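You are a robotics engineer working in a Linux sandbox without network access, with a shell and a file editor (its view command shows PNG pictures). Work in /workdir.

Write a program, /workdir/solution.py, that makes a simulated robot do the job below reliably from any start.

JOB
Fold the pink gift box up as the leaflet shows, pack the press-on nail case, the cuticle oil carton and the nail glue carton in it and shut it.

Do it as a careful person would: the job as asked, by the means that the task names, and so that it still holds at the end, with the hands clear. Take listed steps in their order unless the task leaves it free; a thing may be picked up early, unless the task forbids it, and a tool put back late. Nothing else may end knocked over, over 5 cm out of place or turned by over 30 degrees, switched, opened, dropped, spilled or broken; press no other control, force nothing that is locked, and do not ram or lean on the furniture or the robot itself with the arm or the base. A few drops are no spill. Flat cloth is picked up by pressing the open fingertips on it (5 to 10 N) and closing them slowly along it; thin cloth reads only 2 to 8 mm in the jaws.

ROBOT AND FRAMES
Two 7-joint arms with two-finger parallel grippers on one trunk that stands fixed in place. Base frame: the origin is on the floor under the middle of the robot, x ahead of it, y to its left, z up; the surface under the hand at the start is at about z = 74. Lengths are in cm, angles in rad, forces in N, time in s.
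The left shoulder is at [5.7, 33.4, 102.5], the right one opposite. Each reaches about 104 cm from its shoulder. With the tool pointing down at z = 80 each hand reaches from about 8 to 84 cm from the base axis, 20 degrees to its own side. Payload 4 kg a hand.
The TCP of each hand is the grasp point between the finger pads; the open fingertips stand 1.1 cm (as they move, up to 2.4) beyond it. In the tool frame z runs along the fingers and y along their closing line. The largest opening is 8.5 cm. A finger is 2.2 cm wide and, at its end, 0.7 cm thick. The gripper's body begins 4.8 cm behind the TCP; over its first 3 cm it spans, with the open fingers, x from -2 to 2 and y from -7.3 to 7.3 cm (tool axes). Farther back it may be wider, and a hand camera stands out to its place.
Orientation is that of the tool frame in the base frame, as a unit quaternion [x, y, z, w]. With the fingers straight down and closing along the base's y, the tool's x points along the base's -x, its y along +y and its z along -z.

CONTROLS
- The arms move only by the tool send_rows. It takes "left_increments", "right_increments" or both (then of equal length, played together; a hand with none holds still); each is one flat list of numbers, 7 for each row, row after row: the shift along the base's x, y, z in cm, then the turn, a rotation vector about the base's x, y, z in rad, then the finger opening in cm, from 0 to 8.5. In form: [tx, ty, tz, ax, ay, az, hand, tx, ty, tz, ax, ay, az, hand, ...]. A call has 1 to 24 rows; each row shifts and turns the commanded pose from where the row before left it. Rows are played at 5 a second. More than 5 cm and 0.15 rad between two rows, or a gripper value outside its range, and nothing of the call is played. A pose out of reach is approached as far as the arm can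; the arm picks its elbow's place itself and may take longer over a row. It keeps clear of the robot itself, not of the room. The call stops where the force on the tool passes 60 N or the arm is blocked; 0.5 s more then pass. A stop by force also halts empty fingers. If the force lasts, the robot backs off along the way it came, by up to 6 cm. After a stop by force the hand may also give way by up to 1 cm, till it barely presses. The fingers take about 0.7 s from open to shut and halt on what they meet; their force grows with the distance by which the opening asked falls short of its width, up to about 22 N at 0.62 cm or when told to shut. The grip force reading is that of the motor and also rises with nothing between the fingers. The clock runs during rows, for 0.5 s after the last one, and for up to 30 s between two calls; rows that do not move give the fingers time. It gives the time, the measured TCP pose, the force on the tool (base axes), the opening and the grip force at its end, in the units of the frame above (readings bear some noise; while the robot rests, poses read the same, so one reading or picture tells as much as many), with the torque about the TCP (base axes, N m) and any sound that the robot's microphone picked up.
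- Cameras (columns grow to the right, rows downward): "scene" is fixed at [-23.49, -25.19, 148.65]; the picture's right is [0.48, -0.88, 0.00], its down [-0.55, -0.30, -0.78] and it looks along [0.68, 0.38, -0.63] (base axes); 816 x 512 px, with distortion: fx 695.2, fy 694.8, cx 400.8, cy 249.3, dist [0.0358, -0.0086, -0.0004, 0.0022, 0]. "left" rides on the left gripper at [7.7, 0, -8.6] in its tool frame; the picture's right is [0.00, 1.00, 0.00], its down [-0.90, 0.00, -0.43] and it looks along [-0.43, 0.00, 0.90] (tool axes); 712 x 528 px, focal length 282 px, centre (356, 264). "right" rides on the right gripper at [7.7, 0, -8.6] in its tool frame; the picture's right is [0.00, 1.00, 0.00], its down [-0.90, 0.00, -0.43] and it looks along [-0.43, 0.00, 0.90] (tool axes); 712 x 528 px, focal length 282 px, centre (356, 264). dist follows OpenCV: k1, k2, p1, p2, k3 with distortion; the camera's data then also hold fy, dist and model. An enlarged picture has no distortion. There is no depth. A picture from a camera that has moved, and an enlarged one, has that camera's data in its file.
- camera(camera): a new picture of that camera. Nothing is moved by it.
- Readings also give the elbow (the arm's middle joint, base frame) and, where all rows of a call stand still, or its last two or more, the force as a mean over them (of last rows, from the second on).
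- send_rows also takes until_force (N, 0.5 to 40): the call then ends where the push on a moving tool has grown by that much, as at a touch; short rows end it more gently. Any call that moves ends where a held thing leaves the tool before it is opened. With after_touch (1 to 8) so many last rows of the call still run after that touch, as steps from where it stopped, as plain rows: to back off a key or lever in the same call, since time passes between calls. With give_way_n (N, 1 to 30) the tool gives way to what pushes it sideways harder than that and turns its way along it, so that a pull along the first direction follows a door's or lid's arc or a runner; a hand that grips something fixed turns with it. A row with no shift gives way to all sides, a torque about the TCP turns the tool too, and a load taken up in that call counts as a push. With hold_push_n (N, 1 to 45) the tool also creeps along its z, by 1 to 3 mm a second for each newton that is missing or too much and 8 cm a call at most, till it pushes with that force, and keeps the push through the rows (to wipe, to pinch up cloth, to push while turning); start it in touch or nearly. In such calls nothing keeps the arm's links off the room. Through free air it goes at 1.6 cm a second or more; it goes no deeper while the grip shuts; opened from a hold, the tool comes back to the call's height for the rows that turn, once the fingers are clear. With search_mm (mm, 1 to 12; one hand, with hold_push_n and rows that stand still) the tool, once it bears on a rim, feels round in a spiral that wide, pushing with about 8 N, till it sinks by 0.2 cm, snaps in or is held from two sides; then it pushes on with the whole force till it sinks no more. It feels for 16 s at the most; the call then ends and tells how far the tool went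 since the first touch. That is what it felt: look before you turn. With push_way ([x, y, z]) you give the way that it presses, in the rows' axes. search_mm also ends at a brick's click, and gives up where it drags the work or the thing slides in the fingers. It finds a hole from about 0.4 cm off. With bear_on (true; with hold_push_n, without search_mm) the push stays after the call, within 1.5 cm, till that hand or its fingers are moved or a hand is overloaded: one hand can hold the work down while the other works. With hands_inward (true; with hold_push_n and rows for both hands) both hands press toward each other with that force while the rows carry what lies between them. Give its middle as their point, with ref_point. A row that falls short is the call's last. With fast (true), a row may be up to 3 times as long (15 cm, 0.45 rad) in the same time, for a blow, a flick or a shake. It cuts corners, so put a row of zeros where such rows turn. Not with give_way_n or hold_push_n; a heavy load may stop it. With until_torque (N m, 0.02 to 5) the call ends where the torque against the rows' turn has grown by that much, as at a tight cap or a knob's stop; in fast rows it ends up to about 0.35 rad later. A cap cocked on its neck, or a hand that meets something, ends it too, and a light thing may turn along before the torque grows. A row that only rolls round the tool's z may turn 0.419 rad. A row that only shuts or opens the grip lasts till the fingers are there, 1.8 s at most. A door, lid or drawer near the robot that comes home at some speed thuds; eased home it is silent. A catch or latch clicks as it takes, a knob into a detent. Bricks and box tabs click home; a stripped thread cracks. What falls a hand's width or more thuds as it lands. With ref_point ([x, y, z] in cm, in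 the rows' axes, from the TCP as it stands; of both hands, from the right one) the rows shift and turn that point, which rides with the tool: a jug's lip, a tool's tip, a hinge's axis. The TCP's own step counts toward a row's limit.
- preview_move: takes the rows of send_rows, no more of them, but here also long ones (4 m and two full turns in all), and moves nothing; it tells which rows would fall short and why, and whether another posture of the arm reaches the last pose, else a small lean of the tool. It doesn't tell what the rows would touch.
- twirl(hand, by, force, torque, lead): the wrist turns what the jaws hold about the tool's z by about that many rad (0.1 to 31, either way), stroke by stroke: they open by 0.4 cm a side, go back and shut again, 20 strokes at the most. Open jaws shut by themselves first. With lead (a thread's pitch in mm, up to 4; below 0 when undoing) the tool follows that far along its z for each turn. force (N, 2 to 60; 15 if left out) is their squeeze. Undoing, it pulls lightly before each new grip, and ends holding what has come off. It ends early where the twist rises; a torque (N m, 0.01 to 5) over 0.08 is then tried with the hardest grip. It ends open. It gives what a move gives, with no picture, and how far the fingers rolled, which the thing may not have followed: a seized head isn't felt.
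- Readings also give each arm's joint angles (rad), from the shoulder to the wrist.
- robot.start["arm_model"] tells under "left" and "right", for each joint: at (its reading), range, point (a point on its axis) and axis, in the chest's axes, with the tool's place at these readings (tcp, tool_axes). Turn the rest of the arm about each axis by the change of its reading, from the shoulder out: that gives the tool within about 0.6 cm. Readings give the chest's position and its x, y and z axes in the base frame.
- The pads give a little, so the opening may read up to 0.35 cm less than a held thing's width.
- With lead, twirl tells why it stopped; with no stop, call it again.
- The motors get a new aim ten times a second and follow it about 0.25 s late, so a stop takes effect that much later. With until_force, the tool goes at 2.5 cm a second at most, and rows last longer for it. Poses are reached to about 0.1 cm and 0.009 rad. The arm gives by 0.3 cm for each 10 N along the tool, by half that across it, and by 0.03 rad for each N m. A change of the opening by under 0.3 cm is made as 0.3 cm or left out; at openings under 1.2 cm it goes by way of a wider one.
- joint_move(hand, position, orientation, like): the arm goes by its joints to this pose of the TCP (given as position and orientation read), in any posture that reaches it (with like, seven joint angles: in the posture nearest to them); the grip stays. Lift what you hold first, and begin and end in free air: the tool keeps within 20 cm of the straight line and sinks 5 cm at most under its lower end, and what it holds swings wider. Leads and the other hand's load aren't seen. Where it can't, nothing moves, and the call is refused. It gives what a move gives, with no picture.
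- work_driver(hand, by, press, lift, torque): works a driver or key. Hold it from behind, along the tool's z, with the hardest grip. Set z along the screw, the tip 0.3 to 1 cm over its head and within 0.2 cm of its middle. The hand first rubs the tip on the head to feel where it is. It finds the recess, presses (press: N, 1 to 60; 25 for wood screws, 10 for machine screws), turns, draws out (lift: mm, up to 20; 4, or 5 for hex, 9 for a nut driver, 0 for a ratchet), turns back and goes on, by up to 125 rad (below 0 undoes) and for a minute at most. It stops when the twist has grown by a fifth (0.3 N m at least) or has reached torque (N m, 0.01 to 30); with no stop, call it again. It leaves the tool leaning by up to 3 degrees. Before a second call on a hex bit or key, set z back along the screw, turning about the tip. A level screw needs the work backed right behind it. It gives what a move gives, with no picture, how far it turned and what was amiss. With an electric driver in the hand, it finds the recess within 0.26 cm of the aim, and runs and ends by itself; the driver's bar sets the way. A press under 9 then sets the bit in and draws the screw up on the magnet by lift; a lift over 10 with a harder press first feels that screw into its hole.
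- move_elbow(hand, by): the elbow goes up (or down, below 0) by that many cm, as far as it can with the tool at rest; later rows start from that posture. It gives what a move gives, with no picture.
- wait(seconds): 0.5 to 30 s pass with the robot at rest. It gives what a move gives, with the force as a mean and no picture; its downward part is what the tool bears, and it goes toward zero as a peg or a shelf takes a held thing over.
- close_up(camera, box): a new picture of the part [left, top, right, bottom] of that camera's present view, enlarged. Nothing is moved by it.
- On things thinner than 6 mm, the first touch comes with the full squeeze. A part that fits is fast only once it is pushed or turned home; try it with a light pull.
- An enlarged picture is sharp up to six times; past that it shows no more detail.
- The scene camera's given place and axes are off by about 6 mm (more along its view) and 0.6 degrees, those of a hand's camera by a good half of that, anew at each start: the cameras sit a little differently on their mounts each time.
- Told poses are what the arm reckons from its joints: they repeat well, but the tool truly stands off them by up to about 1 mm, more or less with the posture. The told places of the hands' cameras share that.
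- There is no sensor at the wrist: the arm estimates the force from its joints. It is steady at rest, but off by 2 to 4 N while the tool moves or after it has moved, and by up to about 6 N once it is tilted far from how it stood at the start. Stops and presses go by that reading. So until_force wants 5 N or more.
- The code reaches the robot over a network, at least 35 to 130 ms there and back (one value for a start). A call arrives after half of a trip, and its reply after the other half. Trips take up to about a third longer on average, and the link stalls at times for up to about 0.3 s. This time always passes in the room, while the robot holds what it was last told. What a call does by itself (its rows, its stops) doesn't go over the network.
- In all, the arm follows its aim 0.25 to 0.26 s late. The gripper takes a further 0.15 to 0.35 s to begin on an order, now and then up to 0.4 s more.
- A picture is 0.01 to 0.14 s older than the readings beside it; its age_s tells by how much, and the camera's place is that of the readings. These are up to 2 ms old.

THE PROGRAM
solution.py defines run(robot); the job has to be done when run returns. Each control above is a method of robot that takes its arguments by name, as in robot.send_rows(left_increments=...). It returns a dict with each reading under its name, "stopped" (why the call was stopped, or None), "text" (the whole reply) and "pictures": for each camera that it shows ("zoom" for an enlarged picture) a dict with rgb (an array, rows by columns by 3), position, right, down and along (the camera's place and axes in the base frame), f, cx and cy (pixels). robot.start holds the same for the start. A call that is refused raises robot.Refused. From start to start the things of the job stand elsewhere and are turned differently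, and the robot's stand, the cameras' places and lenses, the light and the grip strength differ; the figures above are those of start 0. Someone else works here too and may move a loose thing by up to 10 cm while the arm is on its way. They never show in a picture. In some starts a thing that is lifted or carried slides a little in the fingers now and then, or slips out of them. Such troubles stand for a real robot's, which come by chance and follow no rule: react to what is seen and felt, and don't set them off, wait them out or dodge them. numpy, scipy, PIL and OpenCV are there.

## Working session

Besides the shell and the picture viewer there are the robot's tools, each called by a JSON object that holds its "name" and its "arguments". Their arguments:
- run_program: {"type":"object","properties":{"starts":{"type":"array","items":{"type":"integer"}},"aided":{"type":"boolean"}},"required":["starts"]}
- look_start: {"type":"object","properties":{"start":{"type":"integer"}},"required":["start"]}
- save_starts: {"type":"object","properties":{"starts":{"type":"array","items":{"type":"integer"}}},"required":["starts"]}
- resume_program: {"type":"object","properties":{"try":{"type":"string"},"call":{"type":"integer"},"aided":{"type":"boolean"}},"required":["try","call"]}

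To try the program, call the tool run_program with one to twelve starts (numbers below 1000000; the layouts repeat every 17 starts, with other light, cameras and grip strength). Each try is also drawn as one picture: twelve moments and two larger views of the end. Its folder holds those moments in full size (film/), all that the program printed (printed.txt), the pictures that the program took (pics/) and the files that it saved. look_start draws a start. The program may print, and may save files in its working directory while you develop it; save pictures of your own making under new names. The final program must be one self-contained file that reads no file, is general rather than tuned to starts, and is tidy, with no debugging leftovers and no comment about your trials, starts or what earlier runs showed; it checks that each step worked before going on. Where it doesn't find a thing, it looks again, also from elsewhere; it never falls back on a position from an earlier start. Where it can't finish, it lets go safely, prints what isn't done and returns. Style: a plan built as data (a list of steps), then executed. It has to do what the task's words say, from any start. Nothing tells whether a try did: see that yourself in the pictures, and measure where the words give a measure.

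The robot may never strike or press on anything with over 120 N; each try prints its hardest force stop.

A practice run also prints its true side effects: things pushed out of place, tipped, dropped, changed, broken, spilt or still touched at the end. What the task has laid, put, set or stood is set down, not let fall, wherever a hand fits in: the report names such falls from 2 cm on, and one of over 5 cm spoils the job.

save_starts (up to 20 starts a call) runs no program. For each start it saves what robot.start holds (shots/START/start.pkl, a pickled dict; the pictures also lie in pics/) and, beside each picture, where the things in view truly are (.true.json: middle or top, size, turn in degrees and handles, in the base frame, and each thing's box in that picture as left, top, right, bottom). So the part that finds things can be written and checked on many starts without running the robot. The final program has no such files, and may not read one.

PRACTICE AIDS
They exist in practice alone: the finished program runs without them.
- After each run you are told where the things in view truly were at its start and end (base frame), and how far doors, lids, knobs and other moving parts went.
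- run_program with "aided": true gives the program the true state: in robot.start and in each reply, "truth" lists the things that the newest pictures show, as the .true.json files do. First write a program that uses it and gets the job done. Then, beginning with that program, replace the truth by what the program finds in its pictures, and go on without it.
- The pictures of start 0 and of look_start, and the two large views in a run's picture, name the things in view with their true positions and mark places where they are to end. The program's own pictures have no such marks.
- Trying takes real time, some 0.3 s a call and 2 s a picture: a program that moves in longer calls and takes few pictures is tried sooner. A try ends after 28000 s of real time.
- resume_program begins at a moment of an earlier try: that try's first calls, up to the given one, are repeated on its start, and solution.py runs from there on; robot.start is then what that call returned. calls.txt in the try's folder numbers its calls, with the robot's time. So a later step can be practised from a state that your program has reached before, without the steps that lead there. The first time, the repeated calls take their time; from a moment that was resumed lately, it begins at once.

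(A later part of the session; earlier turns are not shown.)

{"name": "run_program", "arguments": {"starts": [153000,155948,158884,161827,164770,167719,170647,173590,176533,179478,182418,185363]}}

```text
start 153000: the program ran to its end; ended at 931 s after 426 calls; force stops 0; side effects: none; picture: runs/088_start153000/film.png
truly, at the start (base frame, cm): pink gift box middle [42.1, 19.0, 74.1], turned -144.0 degrees; press-on nail case middle [49.4, -16.4, 75.6], turned 175.0 degrees; pink gift box inside top [42.2, 18.9, 74.3], turned -144.0 degrees; cuticle oil carton middle [41.4, -15.7, 75.8], turned 85.0 degrees; nail glue carton middle [34.6, -15.2, 75.6], turned 85.0 degrees; pink gift box left side middle [50.4, 25.1, 74.1], turned to 0.0 degrees (shut 90.0, open 0.0); pink gift box left front ear middle [45.4, 32.0, 74.1], turned to -0.0 degrees (shut 90.0, open 0.0); pink gift box left back ear middle [55.2, 18.4, 74.1], turned to 0.0 degrees (shut 90.0, open 0.0); pink gift box front wall middle [37.2, 25.8, 74.1], turned to -0.0 degrees (shut 90.0, open 0.0); pink gift box back wall middle [47.0, 12.3, 74.1], turned to -0.0 degrees (shut 90.0, open 0.0); pink gift box wall top middle [35.7, 27.8, 74.1], turned to -0.0 degrees (shut 90.0, open 0.0); pink gift box inner wall middle [34.3, 29.8, 74.1], turned to -0.0 degrees (shut 90.0, open 0.0); order board middle [42.2, -15.8, 74.4], turned 85.0 degrees; pink gift box left lid wing middle [59.2, 11.2, 74.1], turned to 0.0 degrees (shut 90.0, open 0.0); pink gift box lid middle [51.5, 6.0, 74.1], turned to -0.0 degrees (shut 90.0, open 0.0); pink gift box right side middle [33.7, 13.0, 74.1], turned to 0.0 degrees (shut 90.0, open 0.0)
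truly, at the end (base frame, cm): pink gift box middle [44.8, 13.3, 74.1], turned -84.0 degrees; pink gift box inside top [45.0, 13.3, 74.3], turned -84.0 degrees; pink gift box right lid wing middle [46.2, 5.8, 76.5], turned to 93.4 degrees (shut 90.0, open 0.0); pink gift box right side middle [45.7, 5.2, 76.3], turned to 89.9 degrees (shut 90.0, open 0.0); pink gift box left lid wing middle [44.5, 20.9, 76.5], turned to 91.1 degrees (shut 90.0, open 0.0); pink gift box left side middle [44.0, 21.4, 76.3], turned to 89.8 degrees (shut 90.0, open 0.0); pink gift box wall top middle [39.0, 12.6, 78.5], turned to 90.6 degrees (shut 90.0, open 0.0); pink gift box lid middle [45.5, 13.3, 78.1], turned to 96.0 degrees (shut 90.0, open 0.0); pink gift box inner wall middle [39.4, 12.7, 76.3], turned to 88.4 degrees (shut 90.0, open 0.0); pink gift box front wall middle [38.7, 12.6, 76.3], turned to 89.3 degrees (shut 90.0, open 0.0); pink gift box lid flap middle [39.9, 12.7, 76.1], turned to 83.5 degrees (shut 90.0, open 0.0); pink gift box back wall middle [51.1, 13.9, 76.3], turned to 87.3 degrees (shut 90.0, open 0.0); order board middle [42.2, -15.8, 74.4], turned 85.0 degrees; gift box leaflet middle [65.8, 53.2, 87.3], turned -102.0 degrees
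truly, parts that move: pink gift box left side turns from 90 (shut) to 0 (open) degrees: 0 at the start, 0 to 158.6 on the way, 89.8 at the end; pink gift box left front ear turns from 90 (shut) to 0 (open) degrees: -0 at the start, -71.3 to 147.9 on the way, 89.5 at the end; pink gift box left back ear turns from 90 (shut) to 0 (open) degrees: 0 at the start, -71.3 to 146.8 on the way, 89.5 at the end; pink gift box front wall turns from 90 (shut) to 0 (open) degrees: -0 at the start, -0 to 90.8 on the way, 89.3 at the end; pink gift box back wall turns from 90 (shut) to 0 (open) degrees: -0 at the start, -0.5 to 90.6 on the way, 87.3 at the end; pink gift box wall top turns from 90 (shut) to 0 (open) degrees: -0 at the start, -0 to 93.8 on the way, 90.6 at the end; pink gift box inner wall turns from 90 (shut) to 0 (open) degrees: -0 at the start, -0 to 123.4 on the way, 88.4 at the end; pink gift box left lid wing turns from 90 (shut) to 0 (open) degrees: 0 at the start, 0 to 160.5 on the way, 91.1 at the end
The box is folded, packed and shut.
calls 426 t 931 real 580

start 155948: the program ran to its end; ended at 967 s after 429 calls; force stops 0; side effects: none; picture: runs/088_start155948/film.png
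truly, at the start (base frame, cm): pink gift box middle [39.7, 1.9, 74.2], turned 45.0 degrees; press-on nail case middle [42.9, -33.1, 75.7], turned 117.0 degrees; pink gift box inside top [39.6, 2.1, 74.3], turned 45.0 degrees; cuticle oil carton middle [39.3, -26.0, 75.8], turned 27.0 degrees; nail glue carton middle [36.2, -20.0, 75.7], turned 27.0 degrees; pink gift box left side middle [32.4, -5.4, 74.2], turned to -0.2 degrees (shut 90.0, open 0.0); pink gift box front wall middle [45.6, -3.9, 74.2], turned to -0.0 degrees (shut 90.0, open 0.0); pink gift box back wall middle [33.8, 7.8, 74.2], turned to -0.0 degrees (shut 90.0, open 0.0); pink gift box left front ear middle [38.5, -11.4, 74.2], turned to -0.2 degrees (shut 90.0, open 0.0); pink gift box wall top middle [47.4, -5.7, 74.2], turned to -0.0 degrees (shut 90.0, open 0.0); pink gift box left back ear middle [26.6, 0.5, 74.2], turned to 0.0 degrees (shut 90.0, open 0.0); pink gift box inner wall middle [49.1, -7.4, 74.2], turned to -0.0 degrees (shut 90.0, open 0.0); pink gift box right side middle [47.0, 9.3, 74.2], turned to 0.0 degrees (shut 90.0, open 0.0); pink gift box right front ear middle [53.0, 3.2, 74.2], turned to -0.0 degrees (shut 90.0, open 0.0); pink gift box right back ear middle [41.1, 15.1, 74.2], turned to 0.0 degrees (shut 90.0, open 0.0); pink gift box lid middle [28.3, 13.3, 74.2], turned to 0.0 degrees (shut 90.0, open 0.0)
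truly, at the end (base frame, cm): pink gift box middle [40.7, 2.2, 74.1], turned -84.0 degrees; pink gift box inside top [40.9, 2.2, 74.3], turned -84.0 degrees; pink gift box left lid wing middle [40.5, 9.8, 76.5], turned to 92.6 degrees (shut 90.0, open 0.0); pink gift box left side middle [39.9, 10.3, 76.3], turned to 89.9 degrees (shut 90.0, open 0.0); pink gift box right lid wing middle [42.0, -5.4, 76.5], turned to 90.6 degrees (shut 90.0, open 0.0); pink gift box right side middle [41.5, -5.9, 76.3], turned to 89.8 degrees (shut 90.0, open 0.0); pink gift box lid middle [41.4, 2.3, 78.1], turned to 96.0 degrees (shut 90.0, open 0.0); pink gift box wall top middle [34.9, 1.6, 78.4], turned to 91.1 degrees (shut 90.0, open 0.0); pink gift box inner wall middle [35.2, 1.7, 76.3], turned to 88.0 degrees (shut 90.0, open 0.0); pink gift box back wall middle [46.9, 2.8, 76.3], turned to 87.3 degrees (shut 90.0, open 0.0); pink gift box front wall middle [34.5, 1.6, 76.3], turned to 89.3 degrees (shut 90.0, open 0.0); pink gift box lid flap middle [35.7, 1.7, 76.1], turned to 83.4 degrees (shut 90.0, open 0.0); order board middle [39.5, -26.7, 74.4], turned 28.0 degrees; gift box leaflet middle [66.9, 43.8, 87.3], turned -100.0 degrees
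truly, parts that move: pink gift box left side turns from 90 (shut) to 0 (open) degrees: -0.2 at the start, -0.2 to 159 on the way, 89.9 at the end; pink gift box front wall turns from 90 (shut) to 0 (open) degrees: -0 at the start, -0 to 90.7 on the way, 89.3 at the end; pink gift box back wall turns from 90 (shut) to 0 (open) degrees: -0 at the start, -0.2 to 90.6 on the way, 87.3 at the end; pink gift box left front ear turns from 90 (shut) to 0 (open) degrees: -0.2 at the start, -73 to 147.8 on the way, 89.5 at the end; pink gift box wall top turns from 90 (shut) to 0 (open) degrees: -0 at the start, -0 to 93.9 on the way, 91.1 at the end; pink gift box left back ear turns from 90 (shut) to 0 (open) degrees: 0 at the start, -73 to 148 on the way, 89.3 at the end; pink gift box inner wall turns from 90 (shut) to 0 (open) degrees: -0 at the start, -0 to 122.4 on the way, 88 at the end; pink gift box right side turns from 90 (shut) to 0 (open) degrees: 0 at the start, 0 to 159.1 on the way, 89.8 at the end
The box is folded, packed and shut.
calls 429 t 967 real 563

start 158884: the program ran to its end; ended at 1017 s after 460 calls; force stops 0; side effects: none; picture: runs/088_start158884/film.png
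truly, at the start (base frame, cm): pink gift box middle [41.5, 17.7, 74.1], turned -85.0 degrees; press-on nail case middle [29.7, -11.3, 75.6], turned 25.0 degrees; pink gift box inside top [41.6, 17.7, 74.3], turned -85.0 degrees; cuticle oil carton middle [36.9, -7.9, 75.8], turned -65.0 degrees; nail glue carton middle [43.1, -4.9, 75.6], turned -65.0 degrees; pink gift box back wall middle [49.8, 18.5, 74.1], turned to -0.0 degrees (shut 90.0, open 0.0); pink gift box right side middle [42.4, 7.4, 74.1], turned to 0.0 degrees (shut 90.0, open 0.0); pink gift box front wall middle [33.2, 16.9, 74.1], turned to -0.0 degrees (shut 90.0, open 0.0); order board middle [36.2, -8.2, 74.4], turned -65.0 degrees; pink gift box right back ear middle [50.6, 8.2, 74.1], turned to 0.0 degrees (shut 90.0, open 0.0); pink gift box left side middle [40.5, 28.0, 74.1], turned to 0.0 degrees (shut 90.0, open 0.0); pink gift box wall top middle [30.7, 16.7, 74.1], turned to -0.0 degrees (shut 90.0, open 0.0); pink gift box right front ear middle [33.9, 6.7, 74.1], turned to -0.0 degrees (shut 90.0, open 0.0); pink gift box left back ear middle [48.7, 28.7, 74.1], turned to 0.0 degrees (shut 90.0, open 0.0); pink gift box inner wall middle [28.3, 16.5, 74.1], turned to -0.0 degrees (shut 90.0, open 0.0); pink gift box lid middle [57.5, 19.2, 74.1], turned to -0.0 degrees (shut 90.0, open 0.0)
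truly, at the end (base frame, cm): pink gift box middle [44.6, 15.3, 74.1], turned -84.0 degrees; pink gift box inside top [44.8, 15.3, 74.3], turned -84.0 degrees; pink gift box right lid wing middle [45.9, 7.7, 76.5], turned to 92.1 degrees (shut 90.0, open 0.0); pink gift box left lid wing middle [44.4, 23.0, 76.5], turned to 91.4 degrees (shut 90.0, open 0.0); pink gift box right side middle [45.4, 7.2, 76.3], turned to 89.8 degrees (shut 90.0, open 0.0); pink gift box left side middle [43.8, 23.4, 76.3], turned to 89.8 degrees (shut 90.0, open 0.0); pink gift box lid middle [45.3, 15.4, 78.1], turned to 96.0 degrees (shut 90.0, open 0.0); pink gift box wall top middle [38.8, 14.7, 78.4], turned to 92.2 degrees (shut 90.0, open 0.0); pink gift box inner wall middle [39.2, 14.8, 76.3], turned to 86.8 degrees (shut 90.0, open 0.0); pink gift box front wall middle [38.5, 14.7, 76.3], turned to 89.3 degrees (shut 90.0, open 0.0); pink gift box lid flap middle [39.6, 14.8, 76.1], turned to 83.4 degrees (shut 90.0, open 0.0); pink gift box back wall middle [50.8, 15.9, 76.3], turned to 87.3 degrees (shut 90.0, open 0.0); order board middle [36.2, -8.2, 74.4], turned -65.0 degrees; gift box leaflet middle [73.0, 54.7, 87.3], turned -99.0 degrees
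truly, parts that move: pink gift box back wall turns from 90 (shut) to 0 (open) degrees: -0 at the start, -0.2 to 90.7 on the way, 87.3 at the end; pink gift box right side turns from 90 (shut) to 0 (open) degrees: 0 at the start, 0 to 158.2 on the way, 89.8 at the end; pink gift box front wall turns from 90 (shut) to 0 (open) degrees: -0 at the start, -0 to 90.7 on the way, 89.3 at the end; pink gift box right back ear turns from 90 (shut) to 0 (open) degrees: 0 at the start, -70.4 to 147.1 on the way, 89.3 at the end; pink gift box left side turns from 90 (shut) to 0 (open) degrees: 0 at the start, 0 to 158.7 on the way, 89.8 at the end; pink gift box wall top turns from 90 (shut) to 0 (open) degrees: -0 at the start, -0 to 94.1 on the way, 92.2 at the end; pink gift box right front ear turns from 90 (shut) to 0 (open) degrees: -0 at the start, -70.4 to 147.2 on the way, 89.5 at the end; pink gift box left back ear turns from 90 (shut) to 0 (open) degrees: 0 at the start, -71.7 to 147.4 on the way, 89.4 at the end
packing the press-on nail case: the fingers do not get round the press-on nail case
packing the press-on nail case: not done yet
pressing the lid home: not done yet
The box is folded, packed and shut.
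calls 460 t 1017 real 594

start 161827: the program ran to its end; ended at 942 s after 425 calls; force stops 0; side effects: none; picture: runs/088_start161827/film.png
truly, at the start (base frame, cm): pink gift box middle [48.6, 17.8, 74.1], turned -75.0 degrees; press-on nail case middle [42.1, -5.2, 75.6], turned -97.0 degrees; pink gift box inside top [48.8, 17.8, 74.3], turned -75.0 degrees; cuticle oil carton middle [41.1, -13.1, 75.8], turned 173.0 degrees; nail glue carton middle [40.3, -19.9, 75.6], turned 173.0 degrees; order board middle [41.2, -12.3, 74.4], turned 173.0 degrees; pink gift box front wall middle [40.6, 15.7, 74.1], turned to -0.0 degrees (shut 90.0, open 0.0); pink gift box wall top middle [38.2, 15.1, 74.1], turned to -0.0 degrees (shut 90.0, open 0.0); pink gift box left front ear middle [37.8, 25.6, 74.1], turned to -0.0 degrees (shut 90.0, open 0.0); pink gift box inner wall middle [35.8, 14.4, 74.1], turned to -0.0 degrees (shut 90.0, open 0.0); pink gift box left side middle [46.0, 27.8, 74.1], turned to 0.0 degrees (shut 90.0, open 0.0); pink gift box right side middle [51.2, 7.8, 74.1], turned to 0.0 degrees (shut 90.0, open 0.0); pink gift box right front ear middle [42.9, 5.7, 74.1], turned to -0.0 degrees (shut 90.0, open 0.0); pink gift box back wall middle [56.7, 19.9, 74.1], turned to -0.0 degrees (shut 90.0, open 0.0); pink gift box left back ear middle [54.0, 29.8, 74.1], turned to 0.0 degrees (shut 90.0, open 0.0); pink gift box right back ear middle [59.2, 9.9, 74.1], turned to 0.0 degrees (shut 90.0, open 0.0)
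truly, at the end (base frame, cm): pink gift box middle [45.1, 15.2, 74.1], turned -84.0 degrees; pink gift box inside top [45.2, 15.2, 74.3], turned -84.0 degrees; pink gift box left lid wing middle [44.8, 22.8, 76.5], turned to 92.2 degrees (shut 90.0, open 0.0); pink gift box left side middle [44.3, 23.3, 76.3], turned to 89.8 degrees (shut 90.0, open 0.0); pink gift box right lid wing middle [46.4, 7.6, 76.5], turned to 90.7 degrees (shut 90.0, open 0.0); pink gift box right side middle [45.9, 7.0, 76.3], turned to 89.8 degrees (shut 90.0, open 0.0); pink gift box lid middle [45.8, 15.2, 78.1], turned to 96.0 degrees (shut 90.0, open 0.0); pink gift box wall top middle [39.2, 14.6, 78.4], turned to 91.0 degrees (shut 90.0, open 0.0); pink gift box back wall middle [51.3, 15.8, 76.3], turned to 87.3 degrees (shut 90.0, open 0.0); pink gift box inner wall middle [39.6, 14.6, 76.3], turned to 88.0 degrees (shut 90.0, open 0.0); pink gift box front wall middle [38.9, 14.5, 76.3], turned to 89.3 degrees (shut 90.0, open 0.0); pink gift box lid flap middle [40.1, 14.7, 76.1], turned to 83.4 degrees (shut 90.0, open 0.0); order board middle [41.2, -12.3, 74.4], turned 173.0 degrees; bit stand base middle [52.0, 20.0, 61.0], turned -90.0 degrees; band board middle [52.0, -6.8, 60.3], turned -90.0 degrees; gift box leaflet middle [72.5, 54.8, 87.3], turned -107.0 degrees
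truly, parts that move: pink gift box front wall turns from 90 (shut) to 0 (open) degrees: -0 at the start, -0 to 90.7 on the way, 89.3 at the end; pink gift box wall top turns from 90 (shut) to 0 (open) degrees: -0 at the start, -0 to 93.9 on the way, 91 at the end; pink gift box left front ear turns from 90 (shut) to 0 (open) degrees: -0 at the start, -73.2 to 146 on the way, 89.5 at the end; pink gift box inner wall turns from 90 (shut) to 0 (open) degrees: -0 at the start, -0 to 114.6 on the way, 88 at the end; pink gift box left side turns from 90 (shut) to 0 (open) degrees: 0 at the start, 0 to 159.1 on the way, 89.8 at the end; pink gift box right side turns from 90 (shut) to 0 (open) degrees: 0 at the start, 0 to 158.5 on the way, 89.8 at the end; pink gift box right front ear turns from 90 (shut) to 0 (open) degrees: -0 at the start, -71.2 to 148.5 on the way, 89.5 at the end; pink gift box back wall turns from 90 (shut) to 0 (open) degrees: -0 at the start, -0.2 to 90.7 on the way, 87.3 at the end
The box is folded, packed and shut.
calls 425 t 942 real 551

start 164770: the program ran to its end; ended at 974 s after 430 calls; force stops 0; side effects: none; picture: runs/088_start164770/film.png
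truly, at the start (base frame, cm): pink gift box middle [41.2, 15.9, 74.1], turned -95.0 degrees; press-on nail case middle [39.8, -12.2, 75.6], turned -122.0 degrees; pink gift box inside top [41.4, 15.9, 74.3], turned -95.0 degrees; cuticle oil carton middle [35.6, -19.0, 75.8], turned 148.0 degrees; nail glue carton middle [32.0, -24.8, 75.6], turned 148.0 degrees; pink gift box left back ear middle [50.3, 25.4, 74.1], turned to 0.0 degrees (shut 90.0, open 0.0); pink gift box left side middle [42.1, 26.1, 74.1], turned to 0.0 degrees (shut 90.0, open 0.0); pink gift box back wall middle [49.5, 15.2, 74.1], turned to -0.0 degrees (shut 90.0, open 0.0); pink gift box left lid wing middle [58.3, 23.8, 74.1], turned to 0.0 degrees (shut 90.0, open 0.0); pink gift box lid middle [57.3, 14.5, 74.1], turned to -0.0 degrees (shut 90.0, open 0.0); order board middle [36.0, -18.4, 74.4], turned 148.0 degrees; pink gift box left front ear middle [33.5, 26.8, 74.1], turned to -0.0 degrees (shut 90.0, open 0.0); pink gift box front wall middle [32.9, 16.6, 74.1], turned to -0.0 degrees (shut 90.0, open 0.0); pink gift box lid flap middle [64.6, 13.9, 74.1], turned to 0.0 degrees (shut 90.0, open 0.0); pink gift box right back ear middle [48.6, 4.9, 74.1], turned to 0.0 degrees (shut 90.0, open 0.0); pink gift box wall top middle [30.4, 16.8, 74.1], turned to -0.0 degrees (shut 90.0, open 0.0)
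truly, at the end (base frame, cm): pink gift box middle [42.7, 7.2, 74.1], turned -84.0 degrees; pink gift box inside top [42.9, 7.2, 74.3], turned -84.0 degrees; pink gift box left lid wing middle [42.5, 14.9, 76.5], turned to 92.5 degrees (shut 90.0, open 0.0); pink gift box right lid wing middle [44.0, -0.3, 76.5], turned to 92.8 degrees (shut 90.0, open 0.0); pink gift box right side middle [43.5, -0.9, 76.3], turned to 89.8 degrees (shut 90.0, open 0.0); pink gift box left side middle [41.9, 15.3, 76.3], turned to 90.4 degrees (shut 90.0, open 0.0); pink gift box lid middle [43.4, 7.3, 78.1], turned to 96.0 degrees (shut 90.0, open 0.0); pink gift box wall top middle [36.9, 6.7, 78.5], turned to 90.6 degrees (shut 90.0, open 0.0); pink gift box inner wall middle [37.3, 6.7, 76.3], turned to 88.5 degrees (shut 90.0, open 0.0); pink gift box front wall middle [36.6, 6.6, 76.3], turned to 89.3 degrees (shut 90.0, open 0.0); pink gift box lid flap middle [37.7, 6.7, 76.1], turned to 83.4 degrees (shut 90.0, open 0.0); pink gift box back wall middle [48.9, 7.8, 76.3], turned to 87.3 degrees (shut 90.0, open 0.0); order board middle [36.0, -18.4, 74.4], turned 148.0 degrees; gift box leaflet middle [69.1, 48.2, 87.3], turned -96.0 degrees
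truly, parts that move: pink gift box left back ear turns from 90 (shut) to 0 (open) degrees: 0 at the start, -73.9 to 147.2 on the way, 89.4 at the end; pink gift box left side turns from 90 (shut) to 0 (open) degrees: 0 at the start, 0 to 159.3 on the way, 90.4 at the end; pink gift box back wall turns from 90 (shut) to 0 (open) degrees: -0 at the start, -0.3 to 90.7 on the way, 87.3 at the end; pink gift box left lid wing turns from 90 (shut) to 0 (open) degrees: 0 at the start, 0 to 163.6 on the way, 92.5 at the end; pink gift box lid turns from 90 (shut) to 0 (open) degrees: -0 at the start, -0.2 to 96.2 on the way, 96 at the end; pink gift box left front ear turns from 90 (shut) to 0 (open) degrees: -0 at the start, -73.9 to 147.1 on the way, 89.5 at the end; pink gift box front wall turns from 90 (shut) to 0 (open) degrees: -0 at the start, -0 to 90.7 on the way, 89.3 at the end; pink gift box lid flap turns from 90 (shut) to 0 (open) degrees: 0 at the start, 0 to 101.9 on the way, 83.4 at the end
The box is folded, packed and shut.
calls 430 t 974 real 569

start 167719: the program ran to its end; ended at 932 s after 425 calls; force stops 0; side effects: none; picture: runs/088_start167719/film.png
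truly, at the start (base frame, cm): pink gift box middle [43.3, 17.3, 74.1], turned -96.0 degrees; press-on nail case middle [44.7, -20.9, 75.6], turned 171.0 degrees; pink gift box inside top [43.4, 17.3, 74.3], turned -96.0 degrees; cuticle oil carton middle [36.8, -19.6, 75.8], turned 81.0 degrees; nail glue carton middle [30.1, -18.6, 75.6], turned 81.0 degrees; pink gift box right side middle [42.2, 7.0, 74.1], turned to 0.0 degrees (shut 90.0, open 0.0); order board middle [37.6, -19.7, 74.4], turned 81.0 degrees; pink gift box back wall middle [51.5, 16.4, 74.1], turned to -0.0 degrees (shut 90.0, open 0.0); pink gift box front wall middle [35.0, 18.2, 74.1], turned to -0.0 degrees (shut 90.0, open 0.0); pink gift box right back ear middle [50.4, 6.2, 74.1], turned to 0.0 degrees (shut 90.0, open 0.0); pink gift box wall top middle [32.5, 18.4, 74.1], turned to -0.0 degrees (shut 90.0, open 0.0); pink gift box right front ear middle [33.7, 8.0, 74.1], turned to -0.0 degrees (shut 90.0, open 0.0); pink gift box left side middle [44.4, 27.6, 74.1], turned to 0.0 degrees (shut 90.0, open 0.0); pink gift box inner wall middle [30.1, 18.7, 74.1], turned to -0.0 degrees (shut 90.0, open 0.0); pink gift box left back ear middle [52.6, 26.7, 74.1], turned to 0.0 degrees (shut 90.0, open 0.0); pink gift box lid middle [59.3, 15.6, 74.1], turned to -0.0 degrees (shut 90.0, open 0.0)
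truly, at the end (base frame, cm): pink gift box middle [44.1, 10.4, 74.1], turned -84.0 degrees; pink gift box inside top [44.3, 10.4, 74.3], turned -84.0 degrees; pink gift box left lid wing middle [43.9, 18.0, 76.5], turned to 93.2 degrees (shut 90.0, open 0.0); pink gift box left side middle [43.3, 18.5, 76.3], turned to 89.9 degrees (shut 90.0, open 0.0); pink gift box right lid wing middle [45.4, 2.8, 76.5], turned to 90.1 degrees (shut 90.0, open 0.0); pink gift box right side middle [44.9, 2.3, 76.3], turned to 89.8 degrees (shut 90.0, open 0.0); pink gift box lid middle [44.8, 10.5, 78.1], turned to 96.0 degrees (shut 90.0, open 0.0); pink gift box wall top middle [38.3, 9.9, 78.5], turned to 90.5 degrees (shut 90.0, open 0.0); pink gift box back wall middle [50.4, 11.0, 76.3], turned to 87.3 degrees (shut 90.0, open 0.0); pink gift box inner wall middle [38.7, 9.9, 76.3], turned to 88.7 degrees (shut 90.0, open 0.0); pink gift box front wall middle [38.0, 9.8, 76.3], turned to 89.3 degrees (shut 90.0, open 0.0); pink gift box lid flap middle [39.1, 9.9, 76.1], turned to 83.3 degrees (shut 90.0, open 0.0); order board middle [37.6, -19.7, 74.4], turned 81.0 degrees; gift box leaflet middle [66.6, 53.6, 87.3], turned -97.0 degrees
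truly, parts that move: pink gift box right side turns from 90 (shut) to 0 (open) degrees: 0 at the start, 0 to 158.6 on the way, 89.8 at the end; pink gift box back wall turns from 90 (shut) to 0 (open) degrees: -0 at the start, -0.2 to 90.7 on the way, 87.3 at the end; pink gift box front wall turns from 90 (shut) to 0 (open) degrees: -0 at the start, -0 to 90.7 on the way, 89.3 at the end; pink gift box right back ear turns from 90 (shut) to 0 (open) degrees: 0 at the start, -71.4 to 148.1 on the way, 89.4 at the end; pink gift box wall top turns from 90 (shut) to 0 (open) degrees: -0 at the start, -0 to 93.8 on the way, 90.5 at the end; pink gift box right front ear turns from 90 (shut) to 0 (open) degrees: -0 at the start, -71.4 to 149.4 on the way, 89.5 at the end; pink gift box left side turns from 90 (shut) to 0 (open) degrees: 0 at the start, 0 to 159.6 on the way, 89.9 at the end; pink gift box inner wall turns from 90 (shut) to 0 (open) degrees: -0 at the start, -0 to 132.6 on the way, 88.7 at the end
The box is folded, packed and shut.
calls 425 t 932 real 560

start 170647: the program ran to its end; ended at 990 s after 447 calls; force stops 0; side effects: none; picture: runs/088_start170647/film.png
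truly, at the start (base frame, cm): pink gift box middle [52.4, 28.2, 74.1], turned -127.0 degrees; press-on nail case middle [52.6, -1.2, 75.6], turned -96.0 degrees; pink gift box inside top [52.5, 28.1, 74.3], turned -127.0 degrees; cuticle oil carton middle [51.7, -9.2, 75.8], turned 174.0 degrees; nail glue carton middle [50.9, -15.9, 75.6], turned 174.0 degrees; order board middle [51.8, -8.4, 74.4], turned 174.0 degrees; pink gift box right front ear middle [39.4, 25.1, 74.1], turned to -0.0 degrees (shut 90.0, open 0.0); pink gift box right side middle [46.2, 19.9, 74.1], turned to 0.0 degrees (shut 90.0, open 0.0); pink gift box front wall middle [45.7, 33.2, 74.1], turned to -0.0 degrees (shut 90.0, open 0.0); pink gift box right back ear middle [52.8, 15.0, 74.1], turned to 0.0 degrees (shut 90.0, open 0.0); pink gift box wall top middle [43.7, 34.7, 74.1], turned to -0.0 degrees (shut 90.0, open 0.0); pink gift box inner wall middle [41.8, 36.2, 74.1], turned to -0.0 degrees (shut 90.0, open 0.0); pink gift box back wall middle [59.0, 23.2, 74.1], turned to -0.0 degrees (shut 90.0, open 0.0); pink gift box right lid wing middle [59.9, 10.9, 74.1], turned to 0.0 degrees (shut 90.0, open 0.0); pink gift box left front ear middle [51.7, 41.6, 74.1], turned to -0.0 degrees (shut 90.0, open 0.0); pink gift box left side middle [58.6, 36.4, 74.1], turned to 0.0 degrees (shut 90.0, open 0.0)
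truly, at the end (base frame, cm): pink gift box middle [42.1, 21.3, 74.1], turned -84.0 degrees; pink gift box inside top [42.3, 21.3, 74.3], turned -84.0 degrees; pink gift box left lid wing middle [41.8, 28.9, 76.5], turned to 93.5 degrees (shut 90.0, open 0.0); pink gift box left side middle [41.2, 29.4, 76.3], turned to 89.9 degrees (shut 90.0, open 0.0); pink gift box right lid wing middle [43.5, 13.7, 76.5], turned to 91.1 degrees (shut 90.0, open 0.0); pink gift box right side middle [43.0, 13.2, 76.3], turned to 89.8 degrees (shut 90.0, open 0.0); pink gift box lid middle [42.8, 21.3, 78.1], turned to 96.0 degrees (shut 90.0, open 0.0); pink gift box wall top middle [36.3, 20.6, 78.4], turned to 92.7 degrees (shut 90.0, open 0.0); pink gift box back wall middle [48.3, 21.9, 76.3], turned to 87.3 degrees (shut 90.0, open 0.0); pink gift box inner wall middle [36.6, 20.7, 76.3], turned to 87.7 degrees (shut 90.0, open 0.0); pink gift box front wall middle [36.0, 20.6, 76.3], turned to 89.4 degrees (shut 90.0, open 0.0); pink gift box lid flap middle [37.1, 20.7, 76.1], turned to 81.9 degrees (shut 90.0, open 0.0); order board middle [51.8, -8.4, 74.4], turned 174.0 degrees
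truly, parts that move: pink gift box right front ear turns from 90 (shut) to 0 (open) degrees: -0 at the start, -68.4 to 146.1 on the way, 89.5 at the end; pink gift box right side turns from 90 (shut) to 0 (open) degrees: 0 at the start, 0 to 157.7 on the way, 89.8 at the end; pink gift box front wall turns from 90 (shut) to 0 (open) degrees: -0 at the start, -0 to 90.8 on the way, 89.4 at the end; pink gift box right back ear turns from 90 (shut) to 0 (open) degrees: 0 at the start, -68.4 to 146.6 on the way, 89.5 at the end; pink gift box wall top turns from 90 (shut) to 0 (open) degrees: -0 at the start, -0 to 94 on the way, 92.7 at the end; pink gift box inner wall turns from 90 (shut) to 0 (open) degrees: -0 at the start, -0 to 110.6 on the way, 87.7 at the end; pink gift box back wall turns from 90 (shut) to 0 (open) degrees: -0 at the start, -0.1 to 90.7 on the way, 87.3 at the end; pink gift box right lid wing turns from 90 (shut) to 0 (open) degrees: 0 at the start, 0 to 160.6 on the way, 91.1 at the end
packing the press-on nail case: the fingers do not get round the press-on nail case
packing the press-on nail case: not done yet
The box is folded, packed and shut.
calls 447 t 990 real 609

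start 173590: the program ran to its end; ended at 934 s after 424 calls; force stops 0; side effects: none; picture: runs/088_start173590/film.png
truly, at the start (base frame, cm): pink gift box middle [42.5, 17.4, 74.1], turned -95.0 degrees; press-on nail case middle [48.3, -4.4, 75.6], turned -107.0 degrees; pink gift box inside top [42.7, 17.4, 74.3], turned -95.0 degrees; cuticle oil carton middle [46.0, -12.1, 75.8], turned 163.0 degrees; nail glue carton middle [44.0, -18.6, 75.6], turned 163.0 degrees; order board middle [46.2, -11.3, 74.4], turned 163.0 degrees; pink gift box right back ear middle [49.7, 6.4, 74.1], turned to 0.0 degrees (shut 90.0, open 0.0); pink gift box right lid wing middle [57.9, 6.6, 74.1], turned to 0.0 degrees (shut 90.0, open 0.0); pink gift box front wall middle [34.2, 18.2, 74.1], turned to -0.0 degrees (shut 90.0, open 0.0); pink gift box back wall middle [50.8, 16.6, 74.1], turned to -0.0 degrees (shut 90.0, open 0.0); pink gift box left side middle [43.5, 27.7, 74.1], turned to 0.0 degrees (shut 90.0, open 0.0); pink gift box wall top middle [31.7, 18.4, 74.1], turned to -0.0 degrees (shut 90.0, open 0.0); pink gift box right side middle [41.5, 7.1, 74.1], turned to 0.0 degrees (shut 90.0, open 0.0); pink gift box left front ear middle [35.0, 28.5, 74.1], turned to -0.0 degrees (shut 90.0, open 0.0); pink gift box left back ear middle [51.7, 26.9, 74.1], turned to 0.0 degrees (shut 90.0, open 0.0); pink gift box inner wall middle [29.3, 18.7, 74.1], turned to -0.0 degrees (shut 90.0, open 0.0)
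truly, at the end (base frame, cm): pink gift box middle [44.0, 17.8, 74.1], turned -84.0 degrees; pink gift box inside top [44.2, 17.8, 74.3], turned -84.0 degrees; pink gift box left lid wing middle [43.8, 25.4, 76.5], turned to 92.8 degrees (shut 90.0, open 0.0); pink gift box right lid wing middle [45.3, 10.2, 76.5], turned to 91.1 degrees (shut 90.0, open 0.0); pink gift box right side middle [44.8, 9.6, 76.3], turned to 89.9 degrees (shut 90.0, open 0.0); pink gift box left side middle [43.2, 25.9, 76.3], turned to 89.8 degrees (shut 90.0, open 0.0); pink gift box lid middle [44.7, 17.8, 78.1], turned to 96.0 degrees (shut 90.0, open 0.0); pink gift box wall top middle [38.2, 17.2, 78.4], turned to 90.8 degrees (shut 90.0, open 0.0); pink gift box inner wall middle [38.6, 17.2, 76.3], turned to 89.7 degrees (shut 90.0, open 0.0); pink gift box back wall middle [50.3, 18.4, 76.3], turned to 87.3 degrees (shut 90.0, open 0.0); pink gift box front wall middle [37.9, 17.2, 76.3], turned to 89.4 degrees (shut 90.0, open 0.0); pink gift box lid flap middle [39.0, 17.3, 76.1], turned to 81.7 degrees (shut 90.0, open 0.0); order board middle [46.2, -11.3, 74.4], turned 163.0 degrees; gift box leaflet middle [75.6, 57.8, 87.3], turned -86.0 degrees
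truly, parts that move: pink gift box right back ear turns from 90 (shut) to 0 (open) degrees: 0 at the start, -71.8 to 147.3 on the way, 89.3 at the end; pink gift box right lid wing turns from 90 (shut) to 0 (open) degrees: 0 at the start, 0 to 161.9 on the way, 91.1 at the end; pink gift box front wall turns from 90 (shut) to 0 (open) degrees: -0 at the start, -0 to 90.8 on the way, 89.4 at the end; pink gift box back wall turns from 90 (shut) to 0 (open) degrees: -0 at the start, -0.2 to 90.7 on the way, 87.3 at the end; pink gift box left side turns from 90 (shut) to 0 (open) degrees: 0 at the start, 0 to 159.7 on the way, 89.8 at the end; pink gift box wall top turns from 90 (shut) to 0 (open) degrees: -0 at the start, -0 to 93.8 on the way, 90.8 at the end; pink gift box right side turns from 90 (shut) to 0 (open) degrees: 0 at the start, 0 to 158.7 on the way, 89.9 at the end; pink gift box left front ear turns from 90 (shut) to 0 (open) degrees: -0 at the start, -75 to 146.2 on the way, 89.5 at the end
The box is folded, packed and shut.
calls 424 t 934 real 567

start 176533: the program ran to its end; ended at 961 s after 442 calls; force stops 0; side effects: none; picture: runs/088_start176533/film.png
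truly, at the start (base frame, cm): pink gift box middle [39.1, 18.8, 74.1], turned -98.0 degrees; press-on nail case middle [51.3, -16.7, 75.6], turned -176.0 degrees; pink gift box inside top [39.3, 18.7, 74.3], turned -98.0 degrees; cuticle oil carton middle [43.3, -17.3, 75.8], turned 94.0 degrees; nail glue carton middle [36.5, -17.7, 75.6], turned 94.0 degrees; pink gift box back wall middle [47.3, 17.5, 74.1], turned to -0.0 degrees (shut 90.0, open 0.0); pink gift box left back ear middle [48.8, 27.7, 74.1], turned to 0.0 degrees (shut 90.0, open 0.0); order board middle [44.1, -17.2, 74.4], turned 94.0 degrees; pink gift box lid middle [55.0, 16.4, 74.1], turned to -0.0 degrees (shut 90.0, open 0.0); pink gift box left lid wing middle [56.7, 25.5, 74.1], turned to 0.0 degrees (shut 90.0, open 0.0); pink gift box left side middle [40.6, 29.0, 74.1], turned to 0.0 degrees (shut 90.0, open 0.0); pink gift box lid flap middle [62.3, 15.3, 74.1], turned to 0.0 degrees (shut 90.0, open 0.0); pink gift box right back ear middle [45.8, 7.4, 74.1], turned to 0.0 degrees (shut 90.0, open 0.0); pink gift box right lid wing middle [54.0, 7.2, 74.1], turned to 0.0 degrees (shut 90.0, open 0.0); pink gift box right side middle [37.6, 8.5, 74.1], turned to 0.0 degrees (shut 90.0, open 0.0); pink gift box front wall middle [30.9, 20.0, 74.1], turned to -0.0 degrees (shut 90.0, open 0.0)
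truly, at the end (base frame, cm): pink gift box middle [44.5, 11.9, 74.1], turned -84.0 degrees; pink gift box inside top [44.6, 11.9, 74.3], turned -84.0 degrees; pink gift box left lid wing middle [44.2, 19.5, 76.5], turned to 92.6 degrees (shut 90.0, open 0.0); pink gift box left side middle [43.6, 20.0, 76.3], turned to 89.8 degrees (shut 90.0, open 0.0); pink gift box right lid wing middle [45.8, 4.3, 76.5], turned to 90.3 degrees (shut 90.0, open 0.0); pink gift box right side middle [45.3, 3.8, 76.3], turned to 89.8 degrees (shut 90.0, open 0.0); pink gift box lid middle [45.2, 12.0, 78.1], turned to 96.0 degrees (shut 90.0, open 0.0); pink gift box wall top middle [38.6, 11.3, 78.4], turned to 90.9 degrees (shut 90.0, open 0.0); pink gift box back wall middle [50.7, 12.5, 76.3], turned to 87.3 degrees (shut 90.0, open 0.0); pink gift box inner wall middle [39.0, 11.3, 76.3], turned to 88.4 degrees (shut 90.0, open 0.0); pink gift box front wall middle [38.3, 11.3, 76.3], turned to 89.3 degrees (shut 90.0, open 0.0); pink gift box lid flap middle [39.5, 11.4, 76.1], turned to 83.2 degrees (shut 90.0, open 0.0); order board middle [44.1, -17.2, 74.4], turned 94.0 degrees; gift box leaflet middle [70.3, 52.6, 87.3], turned -93.0 degrees
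truly, parts that move: pink gift box back wall turns from 90 (shut) to 0 (open) degrees: -0 at the start, -0.4 to 90.7 on the way, 87.3 at the end; pink gift box left back ear turns from 90 (shut) to 0 (open) degrees: 0 at the start, -74.6 to 145.7 on the way, 89.4 at the end; pink gift box lid turns from 90 (shut) to 0 (open) degrees: -0 at the start, -0.2 to 96.1 on the way, 96 at the end; pink gift box left lid wing turns from 90 (shut) to 0 (open) degrees: 0 at the start, 0 to 163.6 on the way, 92.6 at the end; pink gift box left side turns from 90 (shut) to 0 (open) degrees: 0 at the start, 0 to 159.5 on the way, 89.8 at the end; pink gift box lid flap turns from 90 (shut) to 0 (open) degrees: 0 at the start, 0 to 97.6 on the way, 83.2 at the end; pink gift box right back ear turns from 90 (shut) to 0 (open) degrees: 0 at the start, -69.5 to 145.9 on the way, 89.4 at the end; pink gift box right lid wing turns from 90 (shut) to 0 (open) degrees: 0 at the start, 0 to 159.6 on the way, 90.3 at the end
packing the press-on nail case: the fingers do not get round the press-on nail case
packing the press-on nail case: not done yet
The box is folded, packed and shut.
calls 442 t 961 real 597

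start 179478: the program ran to its end; ended at 962 s after 425 calls; force stops 0; side effects: none; picture: runs/088_start179478/film.png
truly, at the start (base frame, cm): pink gift box middle [43.8, 7.9, 74.1], turned -103.0 degrees; press-on nail case middle [36.0, -16.7, 75.6], turned -17.0 degrees; pink gift box inside top [43.9, 7.9, 74.3], turned -103.0 degrees; cuticle oil carton middle [43.7, -19.1, 75.8], turned -107.0 degrees; nail glue carton middle [50.2, -21.0, 75.6], turned -107.0 degrees; order board middle [42.9, -18.8, 74.4], turned -107.0 degrees; pink gift box back wall middle [51.9, 6.1, 74.1], turned to -0.0 degrees (shut 90.0, open 0.0); pink gift box left side middle [46.0, 18.0, 74.1], turned to 0.0 degrees (shut 90.0, open 0.0); pink gift box front wall middle [35.6, 9.8, 74.1], turned to -0.0 degrees (shut 90.0, open 0.0); pink gift box right side middle [41.5, -2.1, 74.1], turned to 0.0 degrees (shut 90.0, open 0.0); pink gift box left back ear middle [54.1, 16.2, 74.1], turned to 0.0 degrees (shut 90.0, open 0.0); pink gift box wall top middle [33.2, 10.3, 74.1], turned to -0.0 degrees (shut 90.0, open 0.0); pink gift box right back ear middle [49.6, -3.9, 74.1], turned to 0.0 degrees (shut 90.0, open 0.0); pink gift box left front ear middle [37.7, 19.9, 74.1], turned to -0.0 degrees (shut 90.0, open 0.0); pink gift box inner wall middle [30.8, 10.9, 74.1], turned to -0.0 degrees (shut 90.0, open 0.0); pink gift box right front ear middle [33.2, -0.2, 74.1], turned to -0.0 degrees (shut 90.0, open 0.0)
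truly, at the end (base frame, cm): pink gift box middle [42.8, 7.3, 74.1], turned -85.0 degrees; pink gift box inside top [43.0, 7.4, 74.3], turned -85.0 degrees; pink gift box right lid wing middle [44.0, -0.2, 76.5], turned to 93.3 degrees (shut 90.0, open 0.0); pink gift box right side middle [43.6, -0.8, 76.3], turned to 89.9 degrees (shut 90.0, open 0.0); pink gift box left lid wing middle [42.7, 15.0, 76.5], turned to 92.6 degrees (shut 90.0, open 0.0); pink gift box left side middle [42.1, 15.4, 76.3], turned to 90.3 degrees (shut 90.0, open 0.0); pink gift box lid middle [43.5, 7.4, 78.1], turned to 96.0 degrees (shut 90.0, open 0.0); pink gift box wall top middle [37.0, 6.8, 78.4], turned to 90.8 degrees (shut 90.0, open 0.0); pink gift box inner wall middle [37.4, 6.9, 76.3], turned to 88.3 degrees (shut 90.0, open 0.0); order board middle [42.9, -18.8, 74.4], turned -107.0 degrees; pink gift box front wall middle [36.7, 6.8, 76.3], turned to 89.3 degrees (shut 90.0, open 0.0); pink gift box lid flap middle [37.8, 6.9, 76.1], turned to 83.4 degrees (shut 90.0, open 0.0); pink gift box back wall middle [49.1, 7.9, 76.3], turned to 87.3 degrees (shut 90.0, open 0.0); gift box leaflet middle [65.6, 49.6, 87.3], turned -91.0 degrees
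truly, parts that move: pink gift box back wall turns from 90 (shut) to 0 (open) degrees: -0 at the start, -0.2 to 90.6 on the way, 87.3 at the end; pink gift box left side turns from 90 (shut) to 0 (open) degrees: 0 at the start, 0 to 159.6 on the way, 90.3 at the end; pink gift box front wall turns from 90 (shut) to 0 (open) degrees: -0 at the start, -0 to 90.7 on the way, 89.3 at the end; pink gift box right side turns from 90 (shut) to 0 (open) degrees: 0 at the start, 0 to 159.4 on the way, 89.9 at the end; pink gift box left back ear turns from 90 (shut) to 0 (open) degrees: 0 at the start, -74.8 to 148.9 on the way, 89.4 at the end; pink gift box wall top turns from 90 (shut) to 0 (open) degrees: -0 at the start, -0 to 93.8 on the way, 90.8 at the end; pink gift box right back ear turns from 90 (shut) to 0 (open) degrees: 0 at the start, -74 to 147.1 on the way, 89.4 at the end; pink gift box left front ear turns from 90 (shut) to 0 (open) degrees: -0 at the start, -74.8 to 146 on the way, 89.5 at the end
The box is folded, packed and shut.
calls 425 t 962 real 603

start 182418: the program ran to its end; ended at 959 s after 426 calls; force stops 0; side effects: none; picture: runs/088_start182418/film.png
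truly, at the start (base frame, cm): pink gift box middle [52.8, 23.2, 74.1], turned -105.0 degrees; press-on nail case middle [45.3, -18.6, 75.6], turned 117.0 degrees; pink gift box inside top [53.0, 23.1, 74.3], turned -105.0 degrees; cuticle oil carton middle [41.7, -11.4, 75.8], turned 27.0 degrees; nail glue carton middle [38.7, -5.3, 75.6], turned 27.0 degrees; order board middle [42.1, -12.1, 74.4], turned 27.0 degrees; pink gift box front wall middle [44.8, 25.3, 74.1], turned to -0.0 degrees (shut 90.0, open 0.0); pink gift box wall top middle [42.4, 26.0, 74.1], turned to -0.0 degrees (shut 90.0, open 0.0); pink gift box inner wall middle [40.0, 26.6, 74.1], turned to -0.0 degrees (shut 90.0, open 0.0); pink gift box right side middle [50.1, 13.2, 74.1], turned to 0.0 degrees (shut 90.0, open 0.0); pink gift box right front ear middle [41.9, 15.4, 74.1], turned to -0.0 degrees (shut 90.0, open 0.0); pink gift box left side middle [55.5, 33.1, 74.1], turned to 0.0 degrees (shut 90.0, open 0.0); pink gift box left front ear middle [47.3, 35.3, 74.1], turned to -0.0 degrees (shut 90.0, open 0.0); pink gift box back wall middle [60.8, 21.0, 74.1], turned to -0.0 degrees (shut 90.0, open 0.0); pink gift box right back ear middle [58.1, 11.1, 74.1], turned to 0.0 degrees (shut 90.0, open 0.0); pink gift box left back ear middle [63.5, 30.9, 74.1], turned to 0.0 degrees (shut 90.0, open 0.0)
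truly, at the end (base frame, cm): pink gift box middle [45.2, 16.7, 74.1], turned -84.0 degrees; pink gift box inside top [45.3, 16.7, 74.3], turned -84.0 degrees; pink gift box left lid wing middle [44.9, 24.3, 76.5], turned to 93.0 degrees (shut 90.0, open 0.0); pink gift box left side middle [44.3, 24.8, 76.3], turned to 90.2 degrees (shut 90.0, open 0.0); pink gift box right lid wing middle [46.5, 9.1, 76.5], turned to 91.9 degrees (shut 90.0, open 0.0); pink gift box right side middle [46.0, 8.6, 76.3], turned to 89.8 degrees (shut 90.0, open 0.0); pink gift box lid middle [45.9, 16.8, 78.1], turned to 96.0 degrees (shut 90.0, open 0.0); pink gift box wall top middle [39.3, 16.1, 78.4], turned to 91.1 degrees (shut 90.0, open 0.0); pink gift box back wall middle [51.4, 17.3, 76.3], turned to 87.3 degrees (shut 90.0, open 0.0); pink gift box inner wall middle [39.7, 16.1, 76.3], turned to 88.5 degrees (shut 90.0, open 0.0); pink gift box front wall middle [39.0, 16.0, 76.3], turned to 89.3 degrees (shut 90.0, open 0.0); pink gift box lid flap middle [40.2, 16.2, 76.1], turned to 82.7 degrees (shut 90.0, open 0.0); order board middle [42.1, -12.1, 74.4], turned 27.0 degrees; gift box leaflet middle [70.6, 58.8, 87.3], turned -84.0 degrees
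truly, parts that move: pink gift box front wall turns from 90 (shut) to 0 (open) degrees: -0 at the start, -0.2 to 90.7 on the way, 89.3 at the end; pink gift box wall top turns from 90 (shut) to 0 (open) degrees: -0 at the start, -0 to 93.8 on the way, 91.1 at the end; pink gift box inner wall turns from 90 (shut) to 0 (open) degrees: -0 at the start, -0 to 122.3 on the way, 88.5 at the end; pink gift box right side turns from 90 (shut) to 0 (open) degrees: 0 at the start, 0 to 154.8 on the way, 89.8 at the end; pink gift box right front ear turns from 90 (shut) to 0 (open) degrees: -0 at the start, -58.7 to 145.9 on the way, 89.5 at the end; pink gift box left side turns from 90 (shut) to 0 (open) degrees: 0 at the start, 0 to 159.2 on the way, 90.2 at the end; pink gift box left front ear turns from 90 (shut) to 0 (open) degrees: -0 at the start, -73.5 to 147 on the way, 89.5 at the end; pink gift box back wall turns from 90 (shut) to 0 (open) degrees: -0 at the start, -0.4 to 90.6 on the way, 87.3 at the end
The box is folded, packed and shut.
calls 426 t 959 real 563

start 185363: the program ran to its end; ended at 855 s after 381 calls; force stops 0; side effects: none; picture: runs/088_start185363/film.png
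truly, at the start (base frame, cm): pink gift box middle [45.9, 14.9, 74.1], turned -111.0 degrees; press-on nail case middle [44.9, -30.3, 75.6], turned 66.0 degrees; pink gift box inside top [46.0, 14.8, 74.3], turned -111.0 degrees; cuticle oil carton middle [48.2, -23.0, 75.8], turned -24.0 degrees; nail glue carton middle [51.0, -16.8, 75.6], turned -24.0 degrees; pink gift box back wall middle [53.6, 11.8, 74.1], turned to -0.0 degrees (shut 90.0, open 0.0); pink gift box lid middle [60.9, 9.0, 74.1], turned to -0.0 degrees (shut 90.0, open 0.0); pink gift box right back ear middle [49.8, 2.3, 74.1], turned to 0.0 degrees (shut 90.0, open 0.0); pink gift box left back ear middle [57.3, 21.5, 74.1], turned to 0.0 degrees (shut 90.0, open 0.0); pink gift box right lid wing middle [57.8, 0.3, 74.1], turned to 0.0 degrees (shut 90.0, open 0.0); pink gift box left lid wing middle [64.5, 17.6, 74.1], turned to 0.0 degrees (shut 90.0, open 0.0); pink gift box right side middle [42.1, 5.2, 74.1], turned to 0.0 degrees (shut 90.0, open 0.0); pink gift box left side middle [49.6, 24.5, 74.1], turned to 0.0 degrees (shut 90.0, open 0.0); pink gift box lid flap middle [67.7, 6.4, 74.1], turned to 0.0 degrees (shut 90.0, open 0.0); pink gift box front wall middle [38.1, 17.9, 74.1], turned to -0.0 degrees (shut 90.0, open 0.0); order board middle [47.9, -23.8, 74.4], turned -24.0 degrees
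truly, at the end (base frame, cm): pink gift box middle [48.2, 15.1, 74.2], turned -95.0 degrees; press-on nail case middle [44.9, -30.3, 75.6], turned 66.0 degrees; pink gift box inside top [48.4, 15.1, 74.3], turned -95.0 degrees; cuticle oil carton middle [48.2, -23.0, 75.8], turned -24.0 degrees; nail glue carton middle [51.0, -16.8, 75.6], turned -24.0 degrees; pink gift box left back ear middle [54.9, 20.2, 76.2], turned to 81.7 degrees (shut 90.0, open 0.0); pink gift box left side middle [48.9, 23.2, 76.3], turned to 91.8 degrees (shut 90.0, open 0.0); pink gift box right back ear middle [53.8, 8.9, 76.3], turned to 83.5 degrees (shut 90.0, open 0.0); pink gift box right side middle [47.5, 7.0, 76.3], turned to 89.7 degrees (shut 90.0, open 0.0); pink gift box right lid wing middle [63.8, 4.5, 74.2], turned to 0.0 degrees (shut 90.0, open 0.0); pink gift box left lid wing middle [65.4, 22.9, 74.2], turned to 0.1 degrees (shut 90.0, open 0.0); pink gift box wall top middle [42.4, 15.6, 78.4], turned to 92.2 degrees (shut 90.0, open 0.0); pink gift box back wall middle [56.5, 14.4, 74.2], turned to -0.1 degrees (shut 90.0, open 0.0); pink gift box inner wall middle [42.8, 15.6, 76.3], turned to 86.8 degrees (shut 90.0, open 0.0); pink gift box lid middle [64.3, 13.7, 74.2], turned to 0.0 degrees (shut 90.0, open 0.0); pink gift box front wall middle [42.1, 15.6, 76.3], turned to 89.3 degrees (shut 90.0, open 0.0)
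truly, parts that move: pink gift box back wall turns from 90 (shut) to 0 (open) degrees: -0 at the start, -0.2 to 0.4 on the way, -0.1 at the end; pink gift box lid turns from 90 (shut) to 0 (open) degrees: -0 at the start, -0.4 to 0.1 on the way, 0 at the end; pink gift box right back ear turns from 90 (shut) to 0 (open) degrees: 0 at the start, -69.3 to 147.1 on the way, 83.5 at the end; pink gift box left back ear turns from 90 (shut) to 0 (open) degrees: 0 at the start, -73 to 147.3 on the way, 81.7 at the end; pink gift box right lid wing turns from 90 (shut) to 0 (open) degrees: 0 at the start, 0 to 0 on the way, 0 at the end; pink gift box left lid wing turns from 90 (shut) to 0 (open) degrees: 0 at the start, 0 to 0.1 on the way, 0.1 at the end; pink gift box right side turns from 90 (shut) to 0 (open) degrees: 0 at the start, 0 to 157.9 on the way, 89.7 at the end; pink gift box left side turns from 90 (shut) to 0 (open) degrees: 0 at the start, 0 to 159 on the way, 91.8 at the end
locking the front wall: not done yet
locking the front wall: not done yet
locking the front wall: not done yet
locking the front wall: not done yet
locking the front wall: not done yet
locking the front wall: not done yet
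Giving up: locking the front wall did not work.
Not done: locking the front wall, making room for the lid, creasing the back wall, folding the left wing, folding the flap, folding the right wing, setting the tray down, packing the press-on nail case, packing the cuticle oil carton, packing the nail glue carton, tucking the flap in, pressing the lid home
calls 381 t 855 real 522
```

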